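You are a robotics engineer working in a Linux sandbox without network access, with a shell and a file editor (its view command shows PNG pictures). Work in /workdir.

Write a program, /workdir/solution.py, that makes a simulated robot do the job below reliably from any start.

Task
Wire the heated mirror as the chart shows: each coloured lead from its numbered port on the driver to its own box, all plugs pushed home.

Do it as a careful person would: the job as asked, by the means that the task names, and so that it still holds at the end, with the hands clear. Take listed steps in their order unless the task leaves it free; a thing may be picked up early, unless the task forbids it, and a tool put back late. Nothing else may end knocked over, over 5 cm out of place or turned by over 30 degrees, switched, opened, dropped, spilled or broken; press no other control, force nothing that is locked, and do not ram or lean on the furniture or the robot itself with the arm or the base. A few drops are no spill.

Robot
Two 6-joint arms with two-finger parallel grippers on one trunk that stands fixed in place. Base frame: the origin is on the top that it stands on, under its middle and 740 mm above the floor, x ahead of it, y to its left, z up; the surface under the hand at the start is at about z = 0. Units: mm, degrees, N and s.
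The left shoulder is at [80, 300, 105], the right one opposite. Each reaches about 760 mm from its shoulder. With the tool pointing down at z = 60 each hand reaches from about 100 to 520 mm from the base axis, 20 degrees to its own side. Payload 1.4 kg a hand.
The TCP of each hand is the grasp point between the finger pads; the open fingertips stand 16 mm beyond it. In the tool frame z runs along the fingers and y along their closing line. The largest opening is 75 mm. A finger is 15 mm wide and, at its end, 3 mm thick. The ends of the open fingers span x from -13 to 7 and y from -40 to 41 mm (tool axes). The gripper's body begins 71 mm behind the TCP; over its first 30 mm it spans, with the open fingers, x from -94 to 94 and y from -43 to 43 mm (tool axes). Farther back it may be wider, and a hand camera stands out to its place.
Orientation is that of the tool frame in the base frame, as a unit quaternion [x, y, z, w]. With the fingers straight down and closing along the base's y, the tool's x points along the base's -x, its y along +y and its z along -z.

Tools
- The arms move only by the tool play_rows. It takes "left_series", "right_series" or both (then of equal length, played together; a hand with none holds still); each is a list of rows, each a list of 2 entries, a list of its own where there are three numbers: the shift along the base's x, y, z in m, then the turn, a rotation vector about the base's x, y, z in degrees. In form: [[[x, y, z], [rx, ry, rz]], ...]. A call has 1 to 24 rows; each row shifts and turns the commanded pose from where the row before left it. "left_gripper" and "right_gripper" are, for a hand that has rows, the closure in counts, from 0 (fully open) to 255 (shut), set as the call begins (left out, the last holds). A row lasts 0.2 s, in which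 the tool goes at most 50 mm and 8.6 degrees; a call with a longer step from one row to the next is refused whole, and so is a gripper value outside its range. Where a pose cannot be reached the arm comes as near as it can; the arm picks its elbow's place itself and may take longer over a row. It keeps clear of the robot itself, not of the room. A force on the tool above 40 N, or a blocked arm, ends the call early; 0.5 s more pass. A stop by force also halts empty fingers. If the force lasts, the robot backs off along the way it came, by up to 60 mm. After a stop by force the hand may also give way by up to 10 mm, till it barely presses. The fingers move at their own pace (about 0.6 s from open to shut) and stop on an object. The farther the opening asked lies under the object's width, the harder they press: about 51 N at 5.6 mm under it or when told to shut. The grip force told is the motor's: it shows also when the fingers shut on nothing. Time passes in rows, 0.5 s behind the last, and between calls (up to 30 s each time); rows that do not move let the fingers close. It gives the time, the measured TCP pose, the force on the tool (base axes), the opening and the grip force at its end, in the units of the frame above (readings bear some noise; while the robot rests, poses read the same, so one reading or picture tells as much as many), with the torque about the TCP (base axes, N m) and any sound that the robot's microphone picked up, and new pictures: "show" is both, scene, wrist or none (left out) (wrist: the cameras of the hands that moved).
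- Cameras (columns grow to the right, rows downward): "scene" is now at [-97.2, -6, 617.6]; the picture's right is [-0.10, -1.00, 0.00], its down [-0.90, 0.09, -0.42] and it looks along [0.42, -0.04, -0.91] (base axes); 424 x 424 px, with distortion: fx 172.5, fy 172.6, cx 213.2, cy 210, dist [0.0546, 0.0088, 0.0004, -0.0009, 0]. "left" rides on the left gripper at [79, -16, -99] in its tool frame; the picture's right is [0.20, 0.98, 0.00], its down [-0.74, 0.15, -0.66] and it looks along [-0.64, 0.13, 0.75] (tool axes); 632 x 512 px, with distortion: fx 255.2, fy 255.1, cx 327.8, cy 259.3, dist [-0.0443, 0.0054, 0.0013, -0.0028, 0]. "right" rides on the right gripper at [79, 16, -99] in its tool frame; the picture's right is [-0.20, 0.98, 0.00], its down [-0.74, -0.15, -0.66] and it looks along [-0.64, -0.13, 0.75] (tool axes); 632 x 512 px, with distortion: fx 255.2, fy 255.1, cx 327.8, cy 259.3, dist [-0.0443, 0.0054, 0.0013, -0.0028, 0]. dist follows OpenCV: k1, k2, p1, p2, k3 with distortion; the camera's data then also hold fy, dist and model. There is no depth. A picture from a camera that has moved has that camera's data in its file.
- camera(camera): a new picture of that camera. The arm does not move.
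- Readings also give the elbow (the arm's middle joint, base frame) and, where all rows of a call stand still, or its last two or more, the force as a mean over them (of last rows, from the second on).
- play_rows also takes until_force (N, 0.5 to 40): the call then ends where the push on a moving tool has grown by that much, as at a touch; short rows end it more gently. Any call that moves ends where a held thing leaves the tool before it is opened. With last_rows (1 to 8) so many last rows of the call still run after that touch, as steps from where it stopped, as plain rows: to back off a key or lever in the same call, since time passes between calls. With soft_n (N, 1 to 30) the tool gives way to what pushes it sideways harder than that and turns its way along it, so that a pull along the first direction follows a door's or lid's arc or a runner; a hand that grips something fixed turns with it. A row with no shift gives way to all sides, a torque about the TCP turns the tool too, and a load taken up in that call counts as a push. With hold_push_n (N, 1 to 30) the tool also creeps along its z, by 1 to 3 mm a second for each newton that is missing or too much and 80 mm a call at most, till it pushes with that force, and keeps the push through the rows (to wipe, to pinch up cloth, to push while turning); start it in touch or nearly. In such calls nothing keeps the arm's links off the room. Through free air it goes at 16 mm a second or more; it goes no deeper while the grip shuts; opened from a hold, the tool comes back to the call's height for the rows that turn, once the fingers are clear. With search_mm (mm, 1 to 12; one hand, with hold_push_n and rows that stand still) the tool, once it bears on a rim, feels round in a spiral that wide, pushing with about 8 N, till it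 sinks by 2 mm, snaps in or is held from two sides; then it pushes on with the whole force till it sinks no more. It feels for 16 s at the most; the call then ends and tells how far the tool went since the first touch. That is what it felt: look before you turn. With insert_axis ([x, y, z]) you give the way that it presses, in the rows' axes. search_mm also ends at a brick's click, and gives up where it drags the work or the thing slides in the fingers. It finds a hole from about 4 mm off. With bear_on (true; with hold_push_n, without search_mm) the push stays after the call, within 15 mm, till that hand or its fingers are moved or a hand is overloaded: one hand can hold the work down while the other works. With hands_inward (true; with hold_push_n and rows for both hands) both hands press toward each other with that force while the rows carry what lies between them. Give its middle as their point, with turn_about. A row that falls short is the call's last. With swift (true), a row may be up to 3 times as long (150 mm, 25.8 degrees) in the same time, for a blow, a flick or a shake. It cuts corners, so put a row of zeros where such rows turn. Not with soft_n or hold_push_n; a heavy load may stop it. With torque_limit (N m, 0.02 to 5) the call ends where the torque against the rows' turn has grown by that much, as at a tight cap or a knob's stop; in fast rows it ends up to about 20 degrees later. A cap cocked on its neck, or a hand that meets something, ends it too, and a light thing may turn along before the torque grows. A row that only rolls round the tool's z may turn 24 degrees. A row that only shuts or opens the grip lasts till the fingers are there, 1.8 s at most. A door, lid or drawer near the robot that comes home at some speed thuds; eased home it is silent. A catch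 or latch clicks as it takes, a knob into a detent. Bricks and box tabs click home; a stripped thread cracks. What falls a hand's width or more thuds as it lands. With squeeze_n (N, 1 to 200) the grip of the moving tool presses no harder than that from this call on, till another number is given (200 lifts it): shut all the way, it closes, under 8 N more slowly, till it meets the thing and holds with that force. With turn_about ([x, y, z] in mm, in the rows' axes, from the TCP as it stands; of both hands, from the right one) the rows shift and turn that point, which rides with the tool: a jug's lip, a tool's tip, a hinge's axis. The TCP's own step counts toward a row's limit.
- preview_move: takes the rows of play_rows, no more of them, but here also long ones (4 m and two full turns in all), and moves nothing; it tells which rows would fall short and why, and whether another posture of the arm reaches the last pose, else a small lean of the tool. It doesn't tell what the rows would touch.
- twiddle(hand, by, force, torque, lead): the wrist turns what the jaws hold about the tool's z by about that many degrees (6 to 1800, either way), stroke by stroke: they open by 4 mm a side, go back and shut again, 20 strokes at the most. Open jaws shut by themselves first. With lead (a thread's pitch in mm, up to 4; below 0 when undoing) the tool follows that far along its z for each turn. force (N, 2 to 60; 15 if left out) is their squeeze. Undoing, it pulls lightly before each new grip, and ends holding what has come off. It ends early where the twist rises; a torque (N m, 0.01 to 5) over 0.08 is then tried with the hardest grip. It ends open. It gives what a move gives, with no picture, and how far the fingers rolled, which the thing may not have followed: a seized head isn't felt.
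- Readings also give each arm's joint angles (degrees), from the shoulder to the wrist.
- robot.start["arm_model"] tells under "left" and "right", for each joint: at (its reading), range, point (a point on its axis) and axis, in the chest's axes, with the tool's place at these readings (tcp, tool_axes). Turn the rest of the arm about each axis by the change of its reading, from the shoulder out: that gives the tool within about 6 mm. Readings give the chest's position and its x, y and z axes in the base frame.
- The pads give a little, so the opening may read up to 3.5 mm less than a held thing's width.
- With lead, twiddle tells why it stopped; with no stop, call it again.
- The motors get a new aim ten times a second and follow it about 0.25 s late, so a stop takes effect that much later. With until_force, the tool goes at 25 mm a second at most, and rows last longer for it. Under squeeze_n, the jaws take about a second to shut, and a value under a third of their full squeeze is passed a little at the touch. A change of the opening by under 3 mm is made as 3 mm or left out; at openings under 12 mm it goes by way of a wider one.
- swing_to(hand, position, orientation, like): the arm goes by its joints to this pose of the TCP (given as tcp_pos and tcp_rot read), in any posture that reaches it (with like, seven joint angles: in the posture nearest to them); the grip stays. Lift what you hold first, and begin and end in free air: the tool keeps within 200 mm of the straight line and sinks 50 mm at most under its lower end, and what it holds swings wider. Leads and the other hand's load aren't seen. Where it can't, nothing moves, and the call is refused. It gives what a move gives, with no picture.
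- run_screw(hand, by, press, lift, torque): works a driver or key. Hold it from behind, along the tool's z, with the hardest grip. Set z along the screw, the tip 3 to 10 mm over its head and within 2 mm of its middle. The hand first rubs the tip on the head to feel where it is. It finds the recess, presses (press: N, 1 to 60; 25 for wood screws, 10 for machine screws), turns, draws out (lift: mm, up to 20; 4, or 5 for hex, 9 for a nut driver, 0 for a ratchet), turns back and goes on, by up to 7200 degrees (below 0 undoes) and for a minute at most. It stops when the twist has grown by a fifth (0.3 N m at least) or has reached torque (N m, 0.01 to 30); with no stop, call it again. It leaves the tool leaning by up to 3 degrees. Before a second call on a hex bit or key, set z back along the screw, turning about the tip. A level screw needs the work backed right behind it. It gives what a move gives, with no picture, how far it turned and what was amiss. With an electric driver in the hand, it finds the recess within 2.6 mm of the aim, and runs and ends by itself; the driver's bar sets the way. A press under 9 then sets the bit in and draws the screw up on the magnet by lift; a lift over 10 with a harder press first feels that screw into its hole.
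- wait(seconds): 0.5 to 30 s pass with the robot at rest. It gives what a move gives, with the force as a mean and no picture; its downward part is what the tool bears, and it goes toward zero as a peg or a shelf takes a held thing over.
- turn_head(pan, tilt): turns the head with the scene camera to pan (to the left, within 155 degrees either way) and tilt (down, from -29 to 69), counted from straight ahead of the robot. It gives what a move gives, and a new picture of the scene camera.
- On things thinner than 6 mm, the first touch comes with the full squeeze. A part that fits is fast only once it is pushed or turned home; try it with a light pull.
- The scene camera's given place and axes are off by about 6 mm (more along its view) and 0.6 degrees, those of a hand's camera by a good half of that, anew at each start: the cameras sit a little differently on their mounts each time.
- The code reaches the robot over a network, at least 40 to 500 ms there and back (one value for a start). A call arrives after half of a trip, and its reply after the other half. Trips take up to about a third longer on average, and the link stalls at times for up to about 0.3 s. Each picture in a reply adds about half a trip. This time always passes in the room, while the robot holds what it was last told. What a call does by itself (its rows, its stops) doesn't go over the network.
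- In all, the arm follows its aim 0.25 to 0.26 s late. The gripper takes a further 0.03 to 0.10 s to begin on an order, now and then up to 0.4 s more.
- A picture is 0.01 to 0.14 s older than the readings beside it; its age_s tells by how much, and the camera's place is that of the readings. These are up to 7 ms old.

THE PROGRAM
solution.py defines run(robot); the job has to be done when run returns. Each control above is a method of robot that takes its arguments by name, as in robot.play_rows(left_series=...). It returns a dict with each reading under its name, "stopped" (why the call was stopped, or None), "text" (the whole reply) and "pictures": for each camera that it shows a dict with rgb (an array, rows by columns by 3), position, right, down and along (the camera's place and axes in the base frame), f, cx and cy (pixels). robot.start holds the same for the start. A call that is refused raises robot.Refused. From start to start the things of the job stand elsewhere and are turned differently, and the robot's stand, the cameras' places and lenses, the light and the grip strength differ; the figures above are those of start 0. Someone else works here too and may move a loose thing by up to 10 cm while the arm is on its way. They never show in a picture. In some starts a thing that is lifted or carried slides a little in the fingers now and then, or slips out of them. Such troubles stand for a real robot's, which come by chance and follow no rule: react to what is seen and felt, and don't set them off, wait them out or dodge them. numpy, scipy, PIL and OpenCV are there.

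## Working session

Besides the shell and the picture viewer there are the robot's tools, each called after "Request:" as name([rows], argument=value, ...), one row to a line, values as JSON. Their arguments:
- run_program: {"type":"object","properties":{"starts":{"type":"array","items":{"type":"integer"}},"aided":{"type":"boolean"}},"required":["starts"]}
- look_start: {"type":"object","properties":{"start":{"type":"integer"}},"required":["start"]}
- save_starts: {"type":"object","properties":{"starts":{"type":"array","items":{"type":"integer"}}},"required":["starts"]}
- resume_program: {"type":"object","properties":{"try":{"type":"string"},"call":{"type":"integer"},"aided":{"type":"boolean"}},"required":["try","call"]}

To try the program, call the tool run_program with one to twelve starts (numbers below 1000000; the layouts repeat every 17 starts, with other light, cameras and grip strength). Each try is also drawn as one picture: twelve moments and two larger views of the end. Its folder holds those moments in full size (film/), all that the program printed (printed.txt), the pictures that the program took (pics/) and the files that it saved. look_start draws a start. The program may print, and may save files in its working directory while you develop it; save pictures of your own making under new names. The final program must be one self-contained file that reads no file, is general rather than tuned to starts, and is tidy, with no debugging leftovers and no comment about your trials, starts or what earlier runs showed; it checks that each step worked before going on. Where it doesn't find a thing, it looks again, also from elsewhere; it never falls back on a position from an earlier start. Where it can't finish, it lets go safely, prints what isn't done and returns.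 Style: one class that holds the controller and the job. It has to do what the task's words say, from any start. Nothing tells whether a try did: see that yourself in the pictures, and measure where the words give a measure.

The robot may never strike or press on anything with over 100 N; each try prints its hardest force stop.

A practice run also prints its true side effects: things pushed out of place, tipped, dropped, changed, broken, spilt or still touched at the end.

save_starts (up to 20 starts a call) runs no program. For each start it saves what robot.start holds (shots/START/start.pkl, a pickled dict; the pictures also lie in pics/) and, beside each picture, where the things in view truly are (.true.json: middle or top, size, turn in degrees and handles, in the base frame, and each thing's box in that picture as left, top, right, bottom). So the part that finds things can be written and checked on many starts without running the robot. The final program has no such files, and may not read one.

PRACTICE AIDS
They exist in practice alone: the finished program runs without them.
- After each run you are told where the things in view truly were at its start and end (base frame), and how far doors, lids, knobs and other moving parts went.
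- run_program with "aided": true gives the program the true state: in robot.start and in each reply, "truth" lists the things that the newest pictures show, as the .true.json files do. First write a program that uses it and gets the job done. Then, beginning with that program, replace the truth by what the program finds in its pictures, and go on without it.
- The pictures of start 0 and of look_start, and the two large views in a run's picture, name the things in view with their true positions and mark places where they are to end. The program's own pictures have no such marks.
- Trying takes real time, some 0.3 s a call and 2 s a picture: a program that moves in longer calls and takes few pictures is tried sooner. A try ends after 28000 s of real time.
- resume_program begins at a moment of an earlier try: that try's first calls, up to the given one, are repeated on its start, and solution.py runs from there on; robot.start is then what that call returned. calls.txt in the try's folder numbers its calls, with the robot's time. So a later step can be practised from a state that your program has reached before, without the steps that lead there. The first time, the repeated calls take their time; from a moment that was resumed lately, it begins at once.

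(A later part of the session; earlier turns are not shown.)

```bash
cd /workdir && sed -n 420,780p part_b.py
```

```text
    def loose_in(self, view, colour):
        """The poses of the plugs of a colour that lie about in a picture."""
        raised = [self.mirror @ seat_of(name) for name in self.wiring[colour] if name in self.seated]
        lying = [plug.pose for plug in find_plugs(view, colour, self.grounds)]
        return [pose for pose in lying if not any(in_line(view, pose, other) for other in raised)]

    def seek(self, colour):
        """Finds a loose plug: where it is expected, else where the head sees one, else anywhere round the mirror."""
        def places():
            if colour in self.last_seen:
                yield self.last_seen[colour]
            yield from spot_plugs(next(self.scene_views()), colour)[:4]
            for y, x in product((70, -70, 230, -230, 390, -390, 530, -530), (-90, 50)):
                yield moved(self.mirror, (x, y, 0))

        for place in places():
            found = [pose for pose in self.loose_in(self.overlook(place), colour) if norm(pose[:2, 3] - place[:2]) < 190]
            if found:
                return min(found, key=lambda pose: norm(pose[:2, 3] - self.mirror[:2, 3]))
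        raise Setback(f'no loose {colour} plug was found')

    def follow(self, view, colour, expected, within):
        """A loose plug's pose from a close picture; None if it is no longer near where it is expected."""
        poses = self.loose_in(view, colour)
        ground = self.grounds(view, project(view, moved(inv(view.camera), expected[:3, 3])))[-1]
        tracked = fit_lying(view, colour, expected, *ground)
        if tracked.share > 0.55 and tracked.likeness > 0.1:
            poses += [] if any(in_line(view, tracked.pose, pose) for pose in poses) else [tracked.pose]
        near = [pose for pose in poses if norm(pose[:2, 3] - expected[:2, 3]) < within]
        return min(near, key=lambda pose: norm(pose[:2, 3] - expected[:2, 3]), default=None)

    def hanging_in(self, name, lean=0):
        """The pose of the plug that was left part way in this socket, turned round its pin as a hand will hold it."""
        return self.mirror @ seat_of(name) @ shifted(-self.hanging[name]) @ turned(x=lean)

    # ---- planning

    def box_clearance(self, tools):
        """How far the gripper keeps from the mirror's boxes at these poses."""
        points = points_of(inv(self.mirror) @ tools, GRIPPER_POINTS)
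        low = points[..., 2].reshape(-1, len(GRIPPER_POINTS)).min(0) < BOX_TOP + 25
        return box_distance(points[..., low, :])

    def grip_cost(self, grip, plugs, play=0):
        """What it costs to have the grip on plugs lying like this, if they may yet turn by play degrees."""
        tools = plugs @ grip.pose
        room = room_in(self.joints(grip.hand, tools))
        clear, body = self.box_clearance(tools), body_clearance(grip.hand, tools)
        cost = (0.03 * shortfall(room[..., 5], 8 + play) + 0.1 * shortfall(room.min(-1), 8)
                + 0.1 * shortfall(clear, 6) + 0.04 * shortfall(body, 25) + grip.cost)
        return np.where((room.min(-1) > 2) & (clear > 2) & (body > 0), cost, np.inf)

    def braces(self, hand, name):
        """The poses in which a hand can hold the mirror against a push into this socket, and what they cost."""
        points, seat = moved(self.mirror, BRACE_POINTS), self.mirror @ seat_of(name)
        poses = spun(2, heading_of((points - arm_base(hand)).T))
        poses[:, :3, 3] = points
        poses = (poses[:, None] @ BRACE_STANCES).reshape(-1, 4, 4)
        joints, tips = self.joints(hand, poses), points_of(inv(self.mirror) @ poses, [FINGERTIP])
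        aims = loaded(hand, joints, FINGERTIP, holding_force(FIRM_PUSH * seat[:3, 0]))
        clear = self.box_clearance(poses)
        body = body_clearance(hand, tool_pose(hand, np.array([joints, aims]))).min(0)
        lever = (seat_of(name)[:3, 3] - 0.75 * tips[:, 0]) @ seat_of(name)[:3, 1]
        cords = cell_distance(np.any(list(self.cords.values()), axis=0), tips)
        cost = (0.6 * (lever / 160) ** 2 + 1 + poses[:, 2, 2] + 0.05 * shortfall(cords, 15)
                + 0.03 * shortfall(clear, 20) + 0.05 * shortfall(body, 25))
        for spent in self.spent_braces:
            cost += 3 * (norm((poses - spent)[:, :3, 3], axis=1) < 30) * (poses[:, :3, 0] @ spent[:3, 0] > 0.8)
        usable = (room_in(joints).min(1) > 5) & (room_in(aims).min(1) > 2) & (clear > 10) & (body > 5)
        stages = np.array([self.joints(hand, shifted(z=CARRY_Z - 20) @ poses), joints, aims])
        return SimpleNamespace(poses=poses[usable], cost=cost[usable], balls=arm_balls(hand, stages[:, usable]))

    def brace_costs(self, braces, push):
        """What each brace costs beside a hand that makes this push."""
        aims = loaded(push.hand, push.joints, push.point, push.force)
        own = arm_balls(push.hand, np.array([push.joints, push.joints, aims]))
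        apart = arm_clearance(braces.balls, own[:, None]).min(0)
        return braces.cost + 0.02 * shortfall(apart, 45) + 0.1 * shortfall(apart, 15)

    def has_room(self, push, brace, margin):
        """Whether the robot lets the hands go to a push and a brace and load them, even if nearer by margin."""
        other, shares = OTHER[push.hand], (0.25, 0.5, 0.75, 1)
        reaching = list(tool_pose(push.hand, np.linspace(self.read_joints(push.hand), push.joints, 6)))
        toward = (reaching[-1] - brace)[:2, 3]
        way = self.sketch(other, (*self.arch(other, shifted(z=50) @ brace, CARRY_Z + 10), brace), 15)
        way = [shifted(*min(index / 4, 1) * margin * toward / norm(toward)) @ pose for index, pose in enumerate(way)]
        return self.within_reach({
            push.hand: reaching + reaching[-1:] * 14 + push_aims(push, shares, np.zeros(4)),
            other: way[:1] * 5 + way + brace_aims(push, joints_for(other, way[-1]), shares, np.ones(4))})

    def find_brace(self, braces, push, margin, count):
        """The first of so many best braces for which the robot has room beside this push; None if there is none."""
        best = braces.poses[np.argsort(self.brace_costs(braces, push))[:count]]
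        return next((brace for brace in best if self.has_room(push, brace, margin)), None)

    def planned_push(self, grip, name, lean, force=FIRM_PUSH):
        seat = self.mirror @ seat_of(name) @ turned(x=lean)
        return SimpleNamespace(hand=grip.hand, joints=self.joints(grip.hand, seat @ grip.pose),
                               point=moved(inv(grip.pose), PIN_ROOT), force=force * seat[:3, 0])

    def ending_cost(self, grip, name, lean, braces):
        """What it costs by the arms' model to push a plug into a socket with this grip, leaning round the pin."""
        push = self.planned_push(grip, name, lean)
        tools = self.mirror @ seat_of(name) @ turned(x=lean) @ np.array([np.eye(4), shifted(-35)]) @ grip.pose
        joints, aims = self.joints(grip.hand, tools), loaded(grip.hand, push.joints, push.point, push.force)
        room = min(room_in(joints).min() - 4, room_in(aims).min())
        body = body_clearance(grip.hand, tool_pose(grip.hand, np.array([*joints, aims]))).min()
        if room < -4 or body < -20 or self.box_clearance(tools).min() < 3.5:
            return np.inf
        return (self.brace_costs(braces, push).min(initial=np.inf) + 0.02 * abs(lean) + 0.03 * shortfall(30, abs(lean))
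                + 0.04 * shortfall(room, 10) + 0.04 * shortfall(body, 20) + grip.cost)

    def weigh_endings(self, name):
        """Notes for each grip the cost of pushing a plug into this socket and the best lean round the pin.

        The robot is asked about the promising ones, as it keeps its arms clear of itself in its own way.
        """
        known = self.endings.get(name)
        if known and norm(moved(inv(known.mirror) @ self.mirror, BRACE_POINTS) - BRACE_POINTS, axis=1).max() < 20:
            return
        for hand in SIDES:
            self.park(hand)
        braces = {hand: self.braces(OTHER[hand], name) for hand in SIDES}
        modelled = np.array([[self.ending_cost(grip, name, lean, braces[grip.hand]) for lean in LEANS] for grip in GRIPS])
        costs = modelled + 3
        for row, column in zip(*np.unravel_index(np.argsort(modelled, axis=None)[:24], costs.shape)):
            grip, cost = GRIPS[row], modelled[row, column]
            for force, extra in ((FIRM_PUSH, 0), (24, 1.2)):
                if cost + extra < min(costs[row].min(), costs.min() + 2):
                    push = self.planned_push(grip, name, LEANS[column], force)
                    if self.find_brace(braces[grip.hand], push, 12, 3) is not None:
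                        costs[row, column] = cost + extra
        self.endings[name] = SimpleNamespace(mirror=self.mirror, costs=costs.min(1), leans=np.take(LEANS, costs.argmin(1)))

    def spot_costs(self, colour):
        """How ill each spot suits a plug of this lead: too near boxes, cords or plugs, or askew to its own cord."""
        body = points_of(SPOTS, [(x, 0, 0) for x in (-30, -15, 0, 12, 24)])
        others = np.any([self.cords[other] for other in COLOURS if other != colour], axis=0)
        lanes = np.concatenate([moved(seat_of(name), [(x, 0, -14) for x in range(-45, 15, 15)])
                                for name in self.seated] + [np.full((1, 3), 1000.0)])
        apart = norm(body[:, :, None] - lanes, axis=3).min((1, 2))
        clear = np.minimum(box_distance(body), GLASS_HALF[0] + 8 + body[..., 0].min(1))
        cost = (0.08 * shortfall(cell_distance(others, body), 24) + 0.04 * shortfall(apart, 55)
                + 0.01 * shortfall(cell_distance(self.cords[colour], body), 16) + 0.03 * shortfall(clear, 40))
        inward = self.side(colour) * body[:, 2, 1]
        cost += 0.01 * shortfall(15, np.abs(self.bends(colour))) + 0.004 * shortfall(inward, -60)
        if colour not in self.seated.values():
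            cost += 0.02 * shortfall(75, inward)
        for spot in self.laid:
            cost += 0.6 * ((norm((SPOTS - spot)[:, :2, 3], axis=1) < 60) & (SPOTS[:, :3, 0] @ spot[:3, 0] > 0.95))
        return np.where((clear > 18) & (apart > 22) & (np.abs(self.bends(colour)) < 110), cost, np.inf)

    def side(self, colour):
        """1 if a lead comes onto the mirror from the right, else -1."""
        return -np.sign(moved(inv(self.mirror), self.origins[colour][:3, 3])[1])

    def bends(self, colour):
        """How far a plug at each spot is turned from its cord, which trails in between the boxes at one side."""
        return wrapped(heading_of(SPOTS[:, :, 0].T) - heading_of((SPOTS[:, :2, 3] - (0, -230 * self.side(colour))).T))

    def plan(self, colour, plug, name):
        """For each grip, the best next move of a loose plug: into its socket, or to a spot for another grip.

        Both plugs of a lead turn round the same way, by the near side, so the cord keeps its natural bight.
        """
        def winding(poses):
            joints = np.array([self.joints(grip.hand, poses @ grip.pose) for grip in GRIPS])
            return winding_costs(joints, poses, self.estimate[14] + 135 * self.side(colour))

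        known, spots = self.endings[name], self.mirror @ SPOTS
        rests = spots @ spun(2, -SPRING_BACK * self.bends(colour))
        laying = winding(spots) + [[self.grip_cost(grip, spots)] for grip in GRIPS] + self.spot_costs(colour)
        taking = winding(rests) + [[self.grip_cost(grip, rests, 14)] for grip in GRIPS]
        here, home = np.moveaxis(winding(np.array([plug, self.mirror @ seat_of(name)])), -1, 0)
        endings = known.costs + [0.5 * self.failures[name, index] for index in range(len(GRIPS))]
        to_go = ending = endings[:, None] + home
        for _ in range(3):
            onward = 0.9 + (taking + to_go[..., None]).min((0, 1))
            to_go = np.minimum(to_go, (laying + onward).min(-1))
        moves = []
        for index, (grip, lean, count) in enumerate(zip(GRIPS, known.leans, here.argmin(1))):
            costs = laying[index, count] + onward
            move = SimpleNamespace(index=index, hand=grip.hand, grip=grip.pose, lean=lean, spot=SPOTS[costs.argmin()],
                                   ends=ending[index, count] <= costs.min(),
                                   cost=self.grip_cost(grip, plug) + min(ending[index, count], costs.min()))
            if name in self.hanging:
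                move.ends, move.cost = True, endings[index]
            move.cost += FUMBLE_COST * self.fumbles[index]
            moves.append(move)
        return moves

    # ---- handling plugs

    def take(self, colour, plug, move):
        """Picks up a lying plug that the hand hovers over. False if it is no longer there."""
        hand = move.hand
        self.go(hand, self.eased(hand, shifted(z=20) @ plug @ move.grip))
        plug = self.follow(self.look(hand, (0, 13) if self.on_glass(plug[:3, 3]) else ()), colour, plug, 12)
        if plug is None:
            return False
        self.grasp(colour, plug, move)
        self.slacken()
        return True

    def slacken(self):
        """Lifts what was taken beside the mirror toward it, as the cord may be taut."""
        hand, place = self.held.hand, self.held_plug()[:3, 3]
        if not self.on_glass(place, 15):
            inward = self.mirror[:2, 3] - place[:2]
            self.go(hand, self.eased(hand, shifted(*12 * inward / norm(inward)) @ self.tool(hand), 65), pace=15.0)

    def grasp(self, colour, plug, move, socket=None):
        """Steers the open fingers round a plug, which lies or hangs in a socket, and shuts them."""
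        hand, on_glass = move.hand, self.on_glass(plug[:3, 3])
        for step in range(4):
            self.go(hand, plug @ move.grip, pace=8.0)
            on_mirror = inv(self.mirror) @ plug
            view = self.look(hand, (0, 13) if on_glass else ())
            plug = self.mirror @ on_mirror
            if not socket:
                fit = fit_plug(view, colour, inv(view.camera) @ plug, (3, 3, 0.1, 0.2, 0.2, 5))
                plug = unrolled(view.camera @ fit.pose) if fit.share > 0.6 else plug
            miss = (inv(plug) @ self.tool(hand) - move.grip)[:3, 3]
            if (np.abs(miss) < (1.8, 3.0, 1.8)).all():
                break
            if step and miss[2] > 6:
                self.release(hand)
                raise Setback(f'something keeps the fingers from the {colour} plug')
        self.work_fingers(hand, SHUT)
        if self.gap(hand) < 22:
            self.hanging.pop(socket, None)
        if not 10.5 < self.gap(hand) < 22:
            self.release(hand)
            raise Setback(f'the fingers did not close on the {colour} plug')
        lay = inv(self.tool(hand)) @ plug
        pitch = np.degrees(np.arctan2(-lay[2, 0], lay[0, 0]))
        taken = shifted(lay[0, 3], 0, lay[2, 3]) @ turned(y=pitch) @ turned(x=180 if lay[0, 0] > 0 else 0)
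        sight = inv(self.tool_in_camera[hand] @ taken)[:3, 3]
        self.held = SimpleNamespace(hand=hand, colour=colour, move=move, taken=taken, pose=taken, socket=socket,
                                    sight=-sight / norm(sight), sightings=[], felt=0.0, trust=0.2 if view.registered else 0.6,
                                    secure=self.gap(hand) < 13.8)

    def fit_held(self, view, near):
        """The held plug's pose against the one in which it was taken; None if the picture does not show it."""
        held, camera = self.held, self.tool_in_camera[self.held.hand]
        fits = [fit_plug(view, held.colour, camera @ held.pose, HELD_DOUBT)]
        if fits[0].share < 0.55 and not near:
            fits += [fit_plug(view, held.colour, camera @ held.taken @ shifted(x, 0, z) @ turned(y=pitch), HELD_DOUBT)
                     for x, z, pitch in product((-6, 0, 6), (-4, 0, 4), (-20, 0, 20))]
        fit = max(fits, key=lambda fit: fit.good)
        return inv(camera @ held.taken) @ fit.pose if fit.share > 0.55 else None

    def note_slip(self, view):
        """Corrects where the plug sits in the fingers.

        A picture tells its direction well, but its distance and pitch less so. These count by how far it has slipped.
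        """
        held = self.held
        near = box_distance(moved(inv(self.mirror) @ self.held_plug(), [PIN_ROOT])) < 12
        slip = self.fit_held(view, near)
        if slip is None:
            return
        along = held.sight @ slip[:3, 3]
        across = slip[:3, 3] - along * held.sight
        if not (near and held.sightings and norm(across - held.sightings[-1][:3]) < 2):
            held.sightings = [earlier for earlier in held.sightings if norm(earlier[:3] - across) < 0.8]
            held.sightings.append(np.r_[across, np.add((along, turn_of(slip)[1]), SIGHT_OFFSETS)])
        along, pitch = np.median(held.sightings, axis=0)[3:]
        trust = held.trust + 0.15 * shortfall(1.5, norm(across))
        along *= min(trust + (along / 9) ** 2, 0.9)
        pitch *= min(trust + (pitch / 6) ** 2, 1.0)
        held.pose = held.taken @ shifted(*across + (along + held.felt) * held.sight) @ turned(y=pitch)
        tips = moved(inv(held.pose), FINGERTIP)
        held.secure = -12 < tips[0] < 2 and tips[2] < 0 and abs(pitch) < 12 and self.gap(held.hand) < 13.8

    def watch(self, spreads=None):
        """Looks at the mirror and the held plug. Tells whether the mirror was seen."""
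        hand = self.held.hand
        if self.gap(hand) < 10.5:
            raise Setback(f'the {self.held.colour} plug slipped out')
        view = self.look(hand, spreads) if spreads else self.look_at_mirror(hand)
        self.note_slip(view)
        return view.registered

    def held_plug(self):
        return self.tool(self.held.hand) @ self.held.pose

    def holding(self, pose):
        """The tool's pose that puts the held plug at this pose in the mirror's frame."""
        return self.mirror @ pose @ inv(self.held.pose)

    def slide(self, distance, pace):
        """Moves the held plug along its pin."""
        self.go(self.held.hand, self.held_plug() @ shifted(distance) @ inv(self.held.pose), pace=pace)

    def let_go(self, hand):
        held = self.held
        if held:
            self.last_seen[held.colour] = self.held_plug()[:3, 3]
            if held.socket:
                self.hanging[held.socket] = np.clip(PIN_LENGTH[held.colour] - self.tip_before(held.socket)[0], 1, 7)
        self.held = None
        self.work_fingers(hand, OPEN)

    def release(self, hand):
        """Opens the fingers and takes the hand away."""
        self.let_go(hand)
        self.park(OTHER[hand])
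        tool = self.tool(hand)
        self.go(hand, self.eased(hand, tool @ shifted(z=-18)), self.eased(hand, tool @ shifted(z=-55), 60), pace=20.0)

    def carry(self, goal):
        """Carries the held plug to a pose over the mirror: low, between the boxes and from behind.

        So the cord trails on the glass and does not come to hang before the sockets.
        """
        hand, base = self.held.hand, arm_base(self.held.hand)
        self.park(OTHER[hand])
        first, last = self.eased(hand, self.tool(hand), CARRY_Z), self.eased(hand, self.holding(goal))
        start = moved(inv(self.mirror), first[:3, 3])
        lane = -25 if self.held.colour in self.seated.values() else 5
        points = [start] + [(lane, np.copysign(y, start[1]), CARRY_Z) for y in (210, 110) if abs(start[1]) > y + 25]
        points = moved(self.mirror, points + [(*np.clip(moved(goal, (-50, 0, 0))[:2], (-60, -100), (0, 100)), CARRY_Z)])
        lengths = np.cumsum(norm(np.diff(points, axis=0), axis=1))
        joints, way = joints_for(hand, np.array([first, last])), [first]
        for point, share in zip(points[1:], np.minimum(1.3 * lengths / lengths[-1], 1)):
            pose = tool_pose(hand, (1 - share) * joints[0] + share * joints[1])
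            pose = turned(z=heading_of(point - base) - heading_of(pose[:3, 3] - base)) @ pose
            way.append(self.eased(hand, frame(pose[:3, :3], point)))
        free = (room_in(self.joints(hand, np.array(way))).min() > -5
                and self.within_reach({hand: self.sketch(hand, way + [last], 18)}))
        if not self.haul(hand, way + [last] if free else self.arch(hand, last)):
            self.fumbles['snag'] = FUMBLES_ALLOWED if self.gap(hand) > 10.5 else 0
            self.release(hand)
            self.go(hand, self.eased(hand, self.tool(hand), 220))
            raise Setback(f'the {hand} hand was held back, as by a cord')

    def lay(self):
        """Lays the held plug on the glass, coming in along its pin so that the cord trails."""
        hand, spot = self.held.hand, self.held.move.spot
        self.carry(spot @ shifted(-20, 0, 50))
        self.watch()
        self.go(hand, self.holding(spot @ shifted(-12, 0, 10)), pace=15.0)
        self.watch((0, 13))
        self.go(hand, self.holding(spot @ shifted(z=0.3)), pace=5.0)
        self.laid.append(spot)
        self.release(hand)

    def put_down(self):
        """Lays the held plug on the glass, unless it sticks in a socket. Then it is left there."""
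        held = self.held
        if self.gap(held.hand) < 10.5 or (held.socket and not self.withdraw(held.socket)):
            self.release(held.hand)
        else:
            self.park(OTHER[held.hand])
            if box_distance(moved(inv(self.mirror) @ self.held_plug(), [PIN_ROOT])) < 12:
                self.slide(-12, 6.0)
            self.lay()

    def cord_holds(self, colour, plug):
        """Where a plug's cord can be pinched, how far behind the plug that is, and what else is in the way there."""
```

```bash
cd /workdir && sed -n 780,1101p part_b.py; cat dev.py
```

```text
        """Where a plug's cord can be pinched, how far behind the plug that is, and what else is in the way there."""
        view = self.overlook(moved(plug, (-(130, 50, 90)[self.tows % 3], 0, 0)))
        lengths, holds = np.arange(40, 180, 10), []
        places = trace_cord(view, colour, plug, lengths)
        others = np.max([colour_mask(view, other) for other in COLOURS if other != colour], axis=0)
        others = cv2.dilate(cv2.erode(others, np.ones((3, 3))), np.ones((37, 37)))
        for before, place, after, length in zip(places, places[1:], places[2:], lengths[1:]):
            if min(norm(place - before), norm(after - place)) > 5 and norm(after - before) < 26:
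                pixel = project(view, moved(inv(view.camera), (*place, BOARD_Z)))
                pose = flat_pose(*place, self.grounds(view, pixel)[-1][0] + 2, heading_of(after - before))
                at_rim = self.on_glass(place, 16) and not self.on_glass(place, -30)
                holds.append(SimpleNamespace(pose=pose, length=length, crowded=sample(others, [pixel])[0] + at_rim / 2))
        return holds

    def plan_tow(self, colour, plug):
        """The best grip on a plug's cord, and the spot to bring it to so that the plug lands clear of other cords."""
        outward = np.sign(moved(inv(self.mirror), plug[:3, 3])[1])
        spots = np.array([flat_pose(x, outward * y, GLASS_Z + 7, -90 * outward)
                          for x in (-40, -20, 0) for y in range(-170, 51, 20)])
        others = np.any([self.cords[other] for other in COLOURS if other != colour], axis=0)
        laying = [self.grip_cost(grip, self.mirror @ spots) for grip in GRIPS]
        wanted, moves = (95, 70, 120)[self.tows % 3], []
        for hold in self.cord_holds(colour, plug):
            body = points_of(spots, [(x - hold.length, 0, 0) for x in (-20, 10, 40)])
            landing = (0.04 * shortfall(cell_distance(others, body), 60) + 0.05 * shortfall(box_distance(body), 50)
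                       + 0.002 * np.abs(outward * body[:, 1, 1] - 60))
            for grip, costs in zip(GRIPS, laying + landing):
                cost = self.grip_cost(grip, hold.pose) + 2 * hold.crowded + 0.02 * abs(hold.length - wanted)
                moves.append(SimpleNamespace(hand=grip.hand, grip=grip.pose, hold=hold.pose, length=hold.length,
                                             spot=spots[costs.argmin()], cost=cost + costs.min()))
        if not moves or np.isinf(cheapest(moves).cost):
            raise Setback(f'no hand can take the {colour} plug or its cord')
        return cheapest(moves)

    def tow(self, colour, plug):
        """Draws a plug that the hands cannot take to a free part of the glass, by a hold on its cord."""
        self.fumbles.clear()
        self.tows += 1
        move = self.plan_tow(colour, plug)
        self.travel(move.hand, shifted(z=30) @ move.hold @ move.grip, closure=OPEN)
        for _ in range(2):
            self.go(move.hand, move.hold @ move.grip, pace=8.0)
        self.work_fingers(move.hand, SHUT)
        if self.gap(move.hand) > 5.5:
            self.release(move.hand)
            raise Setback(f'the fingers closed on more than the {colour} cord')
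        self.held = SimpleNamespace(hand=move.hand, colour=colour, move=move, pose=inv(move.grip), socket=None)
        self.slacken()
        self.carry(move.spot @ shifted(-50, 0, 45))
        self.go(move.hand, self.holding(move.spot), pace=12.0)
        self.release(move.hand)
        self.last_seen[colour] = moved(self.mirror @ move.spot, (-move.length, 0, 0))

    # ---- plugging in

    def tip_before(self, name):
        """Where the held pin's tip is, counted from the mouth of this socket."""
        return moved(inv(self.mirror @ socket_pose(name)) @ self.held_plug(), (BODY[0] + PIN_LENGTH[self.held.colour], 0, 0))

    def bring_before(self, name):
        """Carries the held plug to a little before its socket. False if it is not held well enough to go on."""
        held = self.held
        before = seat_of(name) @ shifted(-PIN_LENGTH[held.colour] - 24, 0, AIM_ABOVE) @ turned(x=held.move.lean)
        self.carry(shifted(z=40) @ before)
        if not (self.watch() and held.secure):
            return False
        for distance in (0, 9):
            self.go(held.hand, self.holding(before @ shifted(distance)), pace=12.0)
            self.watch((0, 13))
        return held.secure

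    def line_up(self, name, aside):
        """Brings the pin's tip up to the hole along its axis. The joints stick and slip, so it looks at each step."""
        hand, axes, aim = self.held.hand, (self.mirror @ socket_pose(name))[:3, :3], (0, aside, AIM_ABOVE)
        tip, lead = self.tip_before(name) - aim, np.zeros(3)
        for step in range(10):
            away = max(2.5, -0.45 * tip[0]) if norm(tip[1:]) < 2.5 or tip[0] < -6 else 6.0
            self.go(hand, shifted(*axes @ ((-away, 0, 0) - tip)) @ self.tool(hand), pace=4.0)
            seen, tip = self.watch((0, 13)), self.tip_before(name) - aim
            lead += (-away, 0, 0) - tip
            if not self.held.secure or norm(lead) > 18:
                return False
            if seen and tip[0] > -5 and norm(tip[1:]) < 0.7 + 0.1 * step:
                return True
        return False

    def push_from(self, tool, name, force):
        """The push into a socket from this pose of the tool that holds the plug."""
        hand = self.held.hand
        joints = self.joints(hand, tool)
        axis = (tool_pose(hand, joints) @ inv(tool) @ self.mirror @ socket_pose(name))[:3, 0]
        return SimpleNamespace(hand=hand, joints=joints, point=moved(self.held.pose, PIN_ROOT), force=force * axis)

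    def brace(self, name):
        """Sets the free hand's shut fingers on the glass where they can hold the mirror against the push."""
        other = OTHER[self.held.hand]
        tool = self.holding(seat_of(name) @ shifted(-5) @ turned(x=self.held.move.lean))
        braces = self.braces(other, name)
        for margin, force in ((12, FIRM_PUSH), (4, FIRM_PUSH), (4, 23)):
            brace = self.find_brace(braces, self.push_from(tool, name, force), margin, 12)
            if brace is not None:
                self.spent_braces.append(brace)
                on_mirror = inv(self.mirror) @ brace
                self.go(other, *self.arch(other, shifted(z=50) @ brace, CARRY_Z + 10), closure=SHUT)
                self.look(other)
                self.go(other, self.mirror @ shifted(z=-3) @ on_mirror, pace=8.0)
                return
        raise Setback('the free hand cannot hold the mirror')

    def push(self, name, force, rocking):
        """One push along the pin, as near to this force as the arms have room for, let up again at once.

        False if they have no room.
        """
        hand, other, rows = self.held.hand, OTHER[self.held.hand], range(23)
        shares = np.interp(rows, (2, 9, 12, 19), (0, 1, 1, 0))
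        touches = np.interp(rows, (0, 2, 20, 22), (0, 1, 1, 0))
        nods = rocking * np.interp(rows, (0, 2, 9, 12, 19, 21), (0, -1, -1, 1, 1, 0))
        for less, rock in product((0, 2, 4, 6, 8), (1, 0)):
            push = self.push_from(self.tool(hand), name, force - less)
            paths = {hand: push_aims(push, shares, rock * nods),
                     other: brace_aims(push, self.read_joints(other), shares, touches)}
            series = {side + '_series': rows_along(path) for side, path in paths.items()}
            if (norm(list(series.values()), axis=-1) < (0.049, 8.5)).all() and self.within_reach(paths):
                self.call('play_rows', **series)
                return True
        return False

    def drive_home(self, name, forces, rocking):
        """Pushes ever harder till the plug snaps home. Gives up if the pin has missed the hole."""
        for force in forces:
            while not self.push(name, force, rocking if force > 20 else 0):
                if len(self.spent_braces) > 2:
                    raise Setback('the arms have no room to push')
                self.brace(name)
            stopped = self.state['stopped']
            if 'snap' not in self.sounds:
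                self.watch((13, 39))
            if 'snap' in self.sounds or stopped or self.tip_before(name)[0] < 2 or not self.held.secure:
                break
        return 'snap' in self.sounds

    def withdraw(self, name):
        """Pulls lightly on the plug. Tells whether it came away; if not, the pull is let up again."""
        def place():
            return moved(inv(self.mirror @ socket_pose(name)), self.tool(self.held.hand)[:3, 3])[0]

        start, depth = place(), np.clip(self.tip_before(name)[0], 0, PIN_LENGTH[self.held.colour])
        self.slide(-depth - 15, 4.0)
        seen = self.watch((0, 13, 39))
        if seen and start - place() > depth + 5:
            self.held.socket = None
            return True
        self.slide(depth + 15 - (start - place()), 4.0)
        return False

    def note_miss(self, name, depth):
        """The pin has met the box's face when it seemed this deep in. That tells how far from the camera it is held."""
        held = self.held
        slope = (inv(self.mirror @ socket_pose(name)) @ self.tool(held.hand) @ held.taken)[0, :3] @ held.sight
        change = np.clip(-depth * slope / (slope ** 2 + 0.05), -8, 8) * (1.0 if depth < 2 else 0.5)
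        held.felt += change
        held.pose = held.taken @ shifted(*change * held.sight) @ inv(held.taken) @ held.pose

    def insert(self, name):
        """Takes the held plug to its socket and pushes it home. If that fails, it is still held."""
        hand, colour, move = self.held.hand, self.held.colour, self.held.move
        if not (self.held.socket or self.bring_before(name)):
            return False
        self.brace(name)
        self.sounds = ''
        for count, (aside, forces) in enumerate(TRIES):
            if not self.held.socket:
                if not self.line_up(name, aside):
                    return False
                self.held.socket = name
                self.slide(4 - self.tip_before(name)[0], 2.0)
            if self.drive_home(name, forces, ROCKING * (-1) ** count):
                return True
            depth = self.tip_before(name)[0]
            if self.withdraw(name):
                self.note_miss(name, depth)
                self.sounds = ''
            elif name in self.snapped and count and depth > PIN_LENGTH[colour] - 2.5:
                return True
            else:
                self.let_go(hand)
                self.grasp(colour, self.hanging_in(name, move.lean), move, name)
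        return False

    # ---- the job itself

    def fetch(self, colour, name):
        """Finds a loose plug of a lead and takes it with the grip that suits it best. Tells whether it is held."""
        plug = self.seek(colour)
        self.origins.setdefault(colour, plug)
        self.last_seen[colour] = plug[:3, 3]
        move = cheapest(self.plan(colour, plug, name))
        while np.isfinite(move.cost) and sum(self.fumbles.values()) < FUMBLES_ALLOWED:
            self.fumbles[move.index] += 1
            self.travel(move.hand, shifted(z=60) @ plug @ move.grip, closure=OPEN)
            view = self.look_at_mirror(move.hand) if self.on_glass(plug[:3, 3]) else self.look(move.hand, ())
            expected, plug = plug, self.follow(view, colour, plug, 40)
            if plug is None:
                return False
            moves = self.plan(colour, plug, name)
            move = moves[move.index]
            if move.cost < cheapest(moves).cost + FUMBLE_COST + 0.5 and expected[:3, 0] @ plug[:3, 0] > 0.8:
                return self.take(colour, plug, move)
            move = cheapest(moves)
        self.tow(colour, plug)
        return False

    def resume(self, colour, name):
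        """Goes back to the plug that was left part way in a socket."""
        move = cheapest(self.plan(colour, self.hanging_in(name), name))
        if np.isinf(move.cost):
            raise Setback(f'no hand can push the plug in {name}')
        self.fumbles[move.index] += 1
        self.travel(move.hand, shifted(z=50) @ self.hanging_in(name, move.lean) @ move.grip, closure=OPEN)
        if not self.look_at_mirror(move.hand).registered:
            return False
        self.go(move.hand, self.eased(move.hand, shifted(z=20) @ self.hanging_in(name, move.lean) @ move.grip))
        self.look(move.hand, (0, 13))
        self.grasp(colour, self.hanging_in(name, move.lean), move, name)
        return True

    def advance(self, colour, name):
        """Moves a plug of a lead a step on: into its socket, or to where a better grip can take it."""
        self.spent_braces = []
        self.weigh_endings(name)
        if not (self.resume if name in self.hanging else self.fetch)(colour, name):
            return
        move = self.held.move
        self.fumbles.clear()
        self.failures[name, move.index] += move.ends
        if move.ends and self.held.secure and self.insert(name):
            self.held, self.laid, self.seated[name] = None, [], colour
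            self.snapped.add(name)
            self.expect_other_end(colour, name)
            self.release(move.hand)
        else:
            self.put_down()

    def expect_other_end(self, colour, name):
        """The lead's other plug has stayed where the lead lay, or has been drawn along as far as the cord needs."""
        tail = moved(self.mirror @ seat_of(name), (-50, 0, 0))
        way = self.origins[colour][:3, 3] - tail
        self.last_seen[colour] = tail + way * min(1.0, (CORD_LENGTH - 20) / norm(way))

    def recover(self):
        """Puts down what is held and takes both hands away, as far as each of these steps is possible."""
        for step in (lambda: self.held and self.put_down(), lambda: self.held and self.release(self.held.hand),
                     lambda: self.park('left'), lambda: self.park('right'), lambda: self.park('left')):
            try:
                step()
            except Setback as setback:
                print(f'Setback: {setback}')

    def wire(self, colour):
        """Plugs in a lead, first at the driver, then at its box."""
        setbacks = 0
        for _ in range(16):
            names = [name for name in self.wiring[colour] if name not in self.seated]
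            if not names or setbacks > 5 or self.state['time'] > TIME_ALLOWED:
                return
            try:
                self.advance(colour, names[0])
            except Setback as setback:
                print(f'Setback: {setback}')
                setbacks += 1
                self.recover()

    def looks_home(self, name):
        """Whether the plug in this socket is home, as seen from one place or another."""
        sightings = 0
        for offset in ((0, 0, 0), (-45, 25, 0), (-45, -25, 0)):
            view = self.overlook(moved(self.mirror @ seat_of(name), offset))
            depth = self.depth_in(view, self.seated[name], name) if view.registered else None
            if depth is not None and depth < 3.5:
                return True
            sightings += view.registered
        return not sightings

    def inspect(self):
        """Looks at each plug that was pushed home. One that is no longer so counts as loose again."""
        for name in sorted(self.seated, key=lambda name: SOCKETS[name][1]):
            if not self.looks_home(name):
                self.last_seen[self.seated.pop(name)] = (self.mirror @ seat_of(name))[:3, 3]
                self.hanging[name] = 2.0

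    def survey(self):
        """Finds the chart, the mirror and the leads. The nearest leads come first, so none is drawn across another."""
        self.find_wiring()
        scene = self.find_mirror()
        self.last_seen = {colour: place for colour in COLOURS for place in spot_plugs(scene, colour)[:1]}
        distances = {}
        for colour in sorted(COLOURS, key=lambda colour: self.last_seen.get(colour, (0, 0))[1]):
            try:
                self.last_seen[colour] = self.seek(colour)[:3, 3]
                distances[colour] = norm(self.last_seen[colour] - self.mirror[:3, 3])
            except Setback as setback:
                print(f'Setback: {setback}')
        self.order.sort(key=lambda colour: distances.get(colour, np.inf))

    def work(self):
        for _ in range(3):
            for colour in self.order:
                self.wire(colour)
            self.inspect()
            if len(self.seated) == len(SOCKETS):
                return

    def run(self):
        try:
            self.survey()
            self.work()
        except Setback as setback:
            print(f'Given up: {setback}')
        self.recover()
        missing = [name for name in SOCKETS if name not in self.seated]
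        print(f'Not done: no plug is home in {", ".join(missing)}.' if missing else 'All plugs are home.')


import pickle, time as _time, traceback
np.set_printoptions(precision=1, suppress=True, linewidth=200)
def p6(T): return np.r_[T[:3,3],Rotation.from_matrix(T[:3,:3]).as_euler('xyz',degrees=True)]
class Stream:
    def append(s,e):
        with open('looks.pkl','ab') as f: pickle.dump(e,f)
class Dev(MirrorWirer):
    def __init__(s,robot):
        super().__init__(robot); s.n=0; s.looks=Stream(); s.snaps={}; s.truth=robot.start.get('truth',[]); s.t0=_time.time(); s.ref=np.eye(4); s.npv=0
    def say(s,*a):
        with open('trace.txt','a') as f: print('%3d %4.0f'%(s.n,s.state['time']),*a,file=f)
    def call(s,name,**k):
        try: o=super().call(name,**k)
        except Setback as e: s.say('REFUSED',e); raise
        s.n+=1
        if o.get('truth'): s.truth=o['truth']
        if o.get('pictures'): s.pic=o['pictures']
        if o.get('stopped'): s.say('STOP',o['stopped'][:160])
        if o.get('heard'): s.say('HEARD',o['heard'])
        odd=[l for l in o.get('text','').split('\n') if l.strip() and not l.startswith(('right_','left_','right joints','left joints','chest','head','time','stop','heard','picture','scene'))]
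        if odd and name=='play_rows': s.say('TEXT',str(odd)[:300])
        if name=='preview_move' and 'short' in o['text'] and not getattr(s,'quiet',0): s.say('    preview',re.sub(r'row [\d, ]+\(','(',o['text'].replace('\n',' '))[:110])
        if name=='turn_head': s.looks.append(dict(n=s.n,hand='scene',pic=s.packed('scene')))
        return o
    def packed(s,c):
        pic=dict(s.pic[c]); pic['rgb']=cv2.imencode('.jpg',pic['rgb'],[cv2.IMWRITE_JPEG_QUALITY,97,cv2.IMWRITE_JPEG_SAMPLING_FACTOR,cv2.IMWRITE_JPEG_SAMPLING_FACTOR_444])[1]; return pic
    def true(s,name,near=None):
        T=[t for t in s.truth if t['name']==name]
        if near is not None: T=sorted(T,key=lambda t:norm(np.array(t['centre'])-near))[:1]
        return [(*map(int,t['centre']),t.get('yaw'),t.get('tilt')) for t in T]
    def look(s,hand,spread=(13,)):
        b=s.tool(hand); v=super().look(hand,spread); s.view=v
        s.say('    look',hand[0],'%d %.2f'%(v.fit.good,v.fit.share) if spread else '-','' if v.registered else 'NOREG','corr',p6(inv(b)@s.tool(hand)),'F',s.state[hand+'_force'],'gap',s.gap(hand))
        s.looks.append(dict(n=s.n,hand=hand,pic=s.packed(hand),camera=v.camera,mirror=s.mirror,tic=s.tool_in_camera[hand],gap=s.gap(hand),reg=v.registered,truth=s.truth,held=dict(vars(s.held)) if s.held else None,seated=dict(s.seated),state={k:x for k,x in s.state.items() if k not in('pictures','truth','text')}))
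        return v
    def follow(s,view,colour,expected,within):
        p=super().follow(view,colour,expected,within);s.say('   plug',p6(p),s.true(colour+' plug',p[:3,3])) if p is not None else s.say('LOST',colour,p6(expected),s.true(colour+' plug'));return p
    def seek(s,colour):
        n=s.n;p=super().seek(colour);s.say('  seek',colour,'calls',s.n-n,p6(inv(s.mirror)@p)[[0,1,2,4,5]],s.true(colour+' plug',p[:3,3]));return p
    def fit_held(s,view,near):
        f=super().fit_held(view,near);s.heldtxt='none' if f is None else str(p6(f)[[0,1,2,4]]);return f
    def watch(s,spreads=None):
        r=super().watch(spreads);p=inv(s.mirror)@s.held_plug();T=s.true(s.held.colour+' plug',(s.mirror@p)[:3,3]);M=[t for t in s.truth if t['name']=='heated mirror'];tr=''
        if M: s.M=flat_pose(*M[0]['centre'][:2],0,M[0]['yaw']+90)
        if T and hasattr(s,'M'): tr=moved(inv(s.M@s.ref),T[0][:3])
        s.say('   at',p6(inv(s.ref)@p),'true',tr,T[0][4] if T else '','held',s.heldtxt,'' if s.held.secure else 'INSECURE %s'%moved(inv(s.held.pose),FINGERTIP),'' if s.view.registered else 'NOREG');return r
    def grasp(s,colour,plug,move,socket=None):
        n=s.n;super().grasp(colour,plug,move,socket);s.say('  took',move.hand,move.index,'gap',s.gap(move.hand),'calls',s.n-n,'REGRIP' if socket else '',moved(inv(s.held.pose),FINGERTIP))
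    def withdraw(s,name):
        r=super().withdraw(name);s.say('   FREE' if r else '   STUCK');return r
    def note_miss(s,name,depth):
        super().note_miss(name,depth);s.say('   felt %.1f depth %.1f'%(s.held.felt,depth))
    def carry(s,goal):
        s.high=0;super().carry(goal)
        if s.high: s.say('   CARRIED HIGH')
    def arch(s,hand,goal,height=TRAVEL_Z):
        if height==TRAVEL_Z: s.high=1
        return super().arch(hand,goal,height)
    def line_up(s,*a):
        r=super().line_up(*a)
        if not r: s.say('   LINEUP FAILED')
        return r
    def advance(s,colour,name):
        s.snaps[s.n]=pickle.dumps({k:v for k,v in vars(s).items() if k in KEEP});s.say('ADVANCE',colour,name)
        if s.n>MAXCALLS: raise RuntimeError('too many calls')
        super().advance(colour,name)
    def push(s,name,force,rock):
        n=s.n;s.quiet=True;r=super().push(name,force,rock);s.quiet=False;s.say('   push',force,s.sounds,'' if r else 'NOROOM','' if s.n-n==2 else 'reduced %d'%(s.n-n-2));return r
    def brace(s,name):
        n=s.n;super().brace(name);h=OTHER[s.held.hand];s.say('   braced',h,moved(inv(s.mirror)@s.tool(h),FINGERTIP),'tilt %.0f'%np.degrees(np.arccos(-s.tool(h)[2,2])),'calls',s.n-n)
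    def depth_in(s,view,colour,name):
        d=super().depth_in(view,colour,name)
        if d is not None or name in s.seated: s.say('   depth',colour,name,d and round(d,1))
        return d
    def weigh_endings(s,name):
        n=s.n;s.quiet=True;super().weigh_endings(name);s.quiet=False
        if s.n>n: s.say(' endings',name,s.endings[name].costs,s.endings[name].leans,'calls',s.n-n)
    def find_brace(s,*a):
        q=getattr(s,'quiet',0);s.quiet=True;r=super().find_brace(*a);s.quiet=q;return r
    def plan(s,colour,plug,*e):
        M=super().plan(colour,plug,*e);name=e[0];s.planned=getattr(s,'planned',None)
        if s.planned==s.n: return M
        s.planned=s.n;i=int(np.argmin([m.cost for m in M]));m=M[i]
        s.say(' plan',colour,name,'from',p6(inv(s.mirror)@plug)[[0,1,5]],np.array([x.cost for x in M]),i,('END lean %d'%m.lean) if m.ends else p6(m.spot)[[0,1,5]]);return M
    def tow(s,colour,plug):
        s.say('NOTE TOW',colour,p6(inv(s.mirror)@plug)[[0,1,5]]);super().tow(colour,plug);s.say('  towed',s.true(colour+' plug'))
    def play(s,hand,rows,closure=None):
        super().play(hand,rows,closure)
        if getattr(s,'hp',None) is not None: s.hp=s.hp+np.sum([r[0] for r in rows],0)*1000;s.lags.append(norm(s.read_pose(hand)[:3,3]-s.hp))
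    def haul(s,hand,goals):
        s.hp=s.read_pose(hand)[:3,3];s.lags=[]
        try: r=super().haul(hand,goals)
        finally: s.hp=None
        s.say('   haul','ok' if r else 'SNAG',len(s.lags),'maxlag %.0f'%max(s.lags));return r
    def plan_tow(s,colour,plug):
        m=super().plan_tow(colour,plug);s.say('   towplan',m.hand,'len',m.length,'cost %.1f'%m.cost,p6(inv(s.mirror)@m.hold)[[0,1,2,5]],p6(m.spot)[[0,1,5]]);return m
    def slacken(s):
        s.say('   slacken gap',s.gap(s.held.hand),p6(inv(s.mirror)@s.held_plug()));super().slacken()
    def lay(s):
        s.ref=s.held.move.spot;s.say('LAY',s.held.colour,s.held.hand,s.held.move.index,p6(s.ref)[[0,1,5]]);super().lay()
    def insert(s,name):
        m=s.held.move;s.ref=seat_of(name);s.say('INSERT',s.held.colour,s.held.hand,m.index,name,'lean',m.lean,'mirror',s.estimate[12:],s.true('heated mirror'));r=super().insert(name);s.say('SEATED' if r else 'FAILED',name,s.estimate[12:]);return r
    def inspect(s):
        s.snaps[s.n]=pickle.dumps({k:v for k,v in vars(s).items() if k in KEEP});s.say('INSPECT');super().inspect()
    def recover(s):
        import sys;s.say('SETBACK',sys.exc_info()[1]);s.backs=getattr(s,'backs',0)+1
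        if s.backs>MAXBACK or s.n>MAXCALLS: raise RuntimeError('too many setbacks')
        super().recover()
    def save(s):
        s.say('END',len(s.seated),'real %.0f s cpu %.0f'%(_time.time()-s.t0,_time.process_time()));pickle.dump(s.snaps,open('snaps.pkl','wb'))
import re
KEEP=('estimate','covariance','residual','tool_in_camera','held','wiring','origins','last_seen','failures','fumbles','seated','cords','order','snapped','hanging','endings','laid','tows')
RESUMES=[];MAXBACK=5;MAXCALLS=1500
def run(robot):
    s=Dev(robot)
    try:
        RESUME=min(RESUMES,key=lambda r:abs(r[2]-robot.start['time'])) if robot.start['time']>5 else None
        if RESUME:
            vars(s).update(pickle.loads(pickle.load(open('/workdir/runs/%s/snaps.pkl'%RESUME[0],'rb'))[RESUME[1]]));s.n=RESUME[1];s.survey=lambda:None
        s.run()
    except Exception: s.say('CRASH',traceback.format_exc()[-700:].replace('\n',' | '));print('CRASH',traceback.format_exc()[-80:])
    finally:s.save()
```

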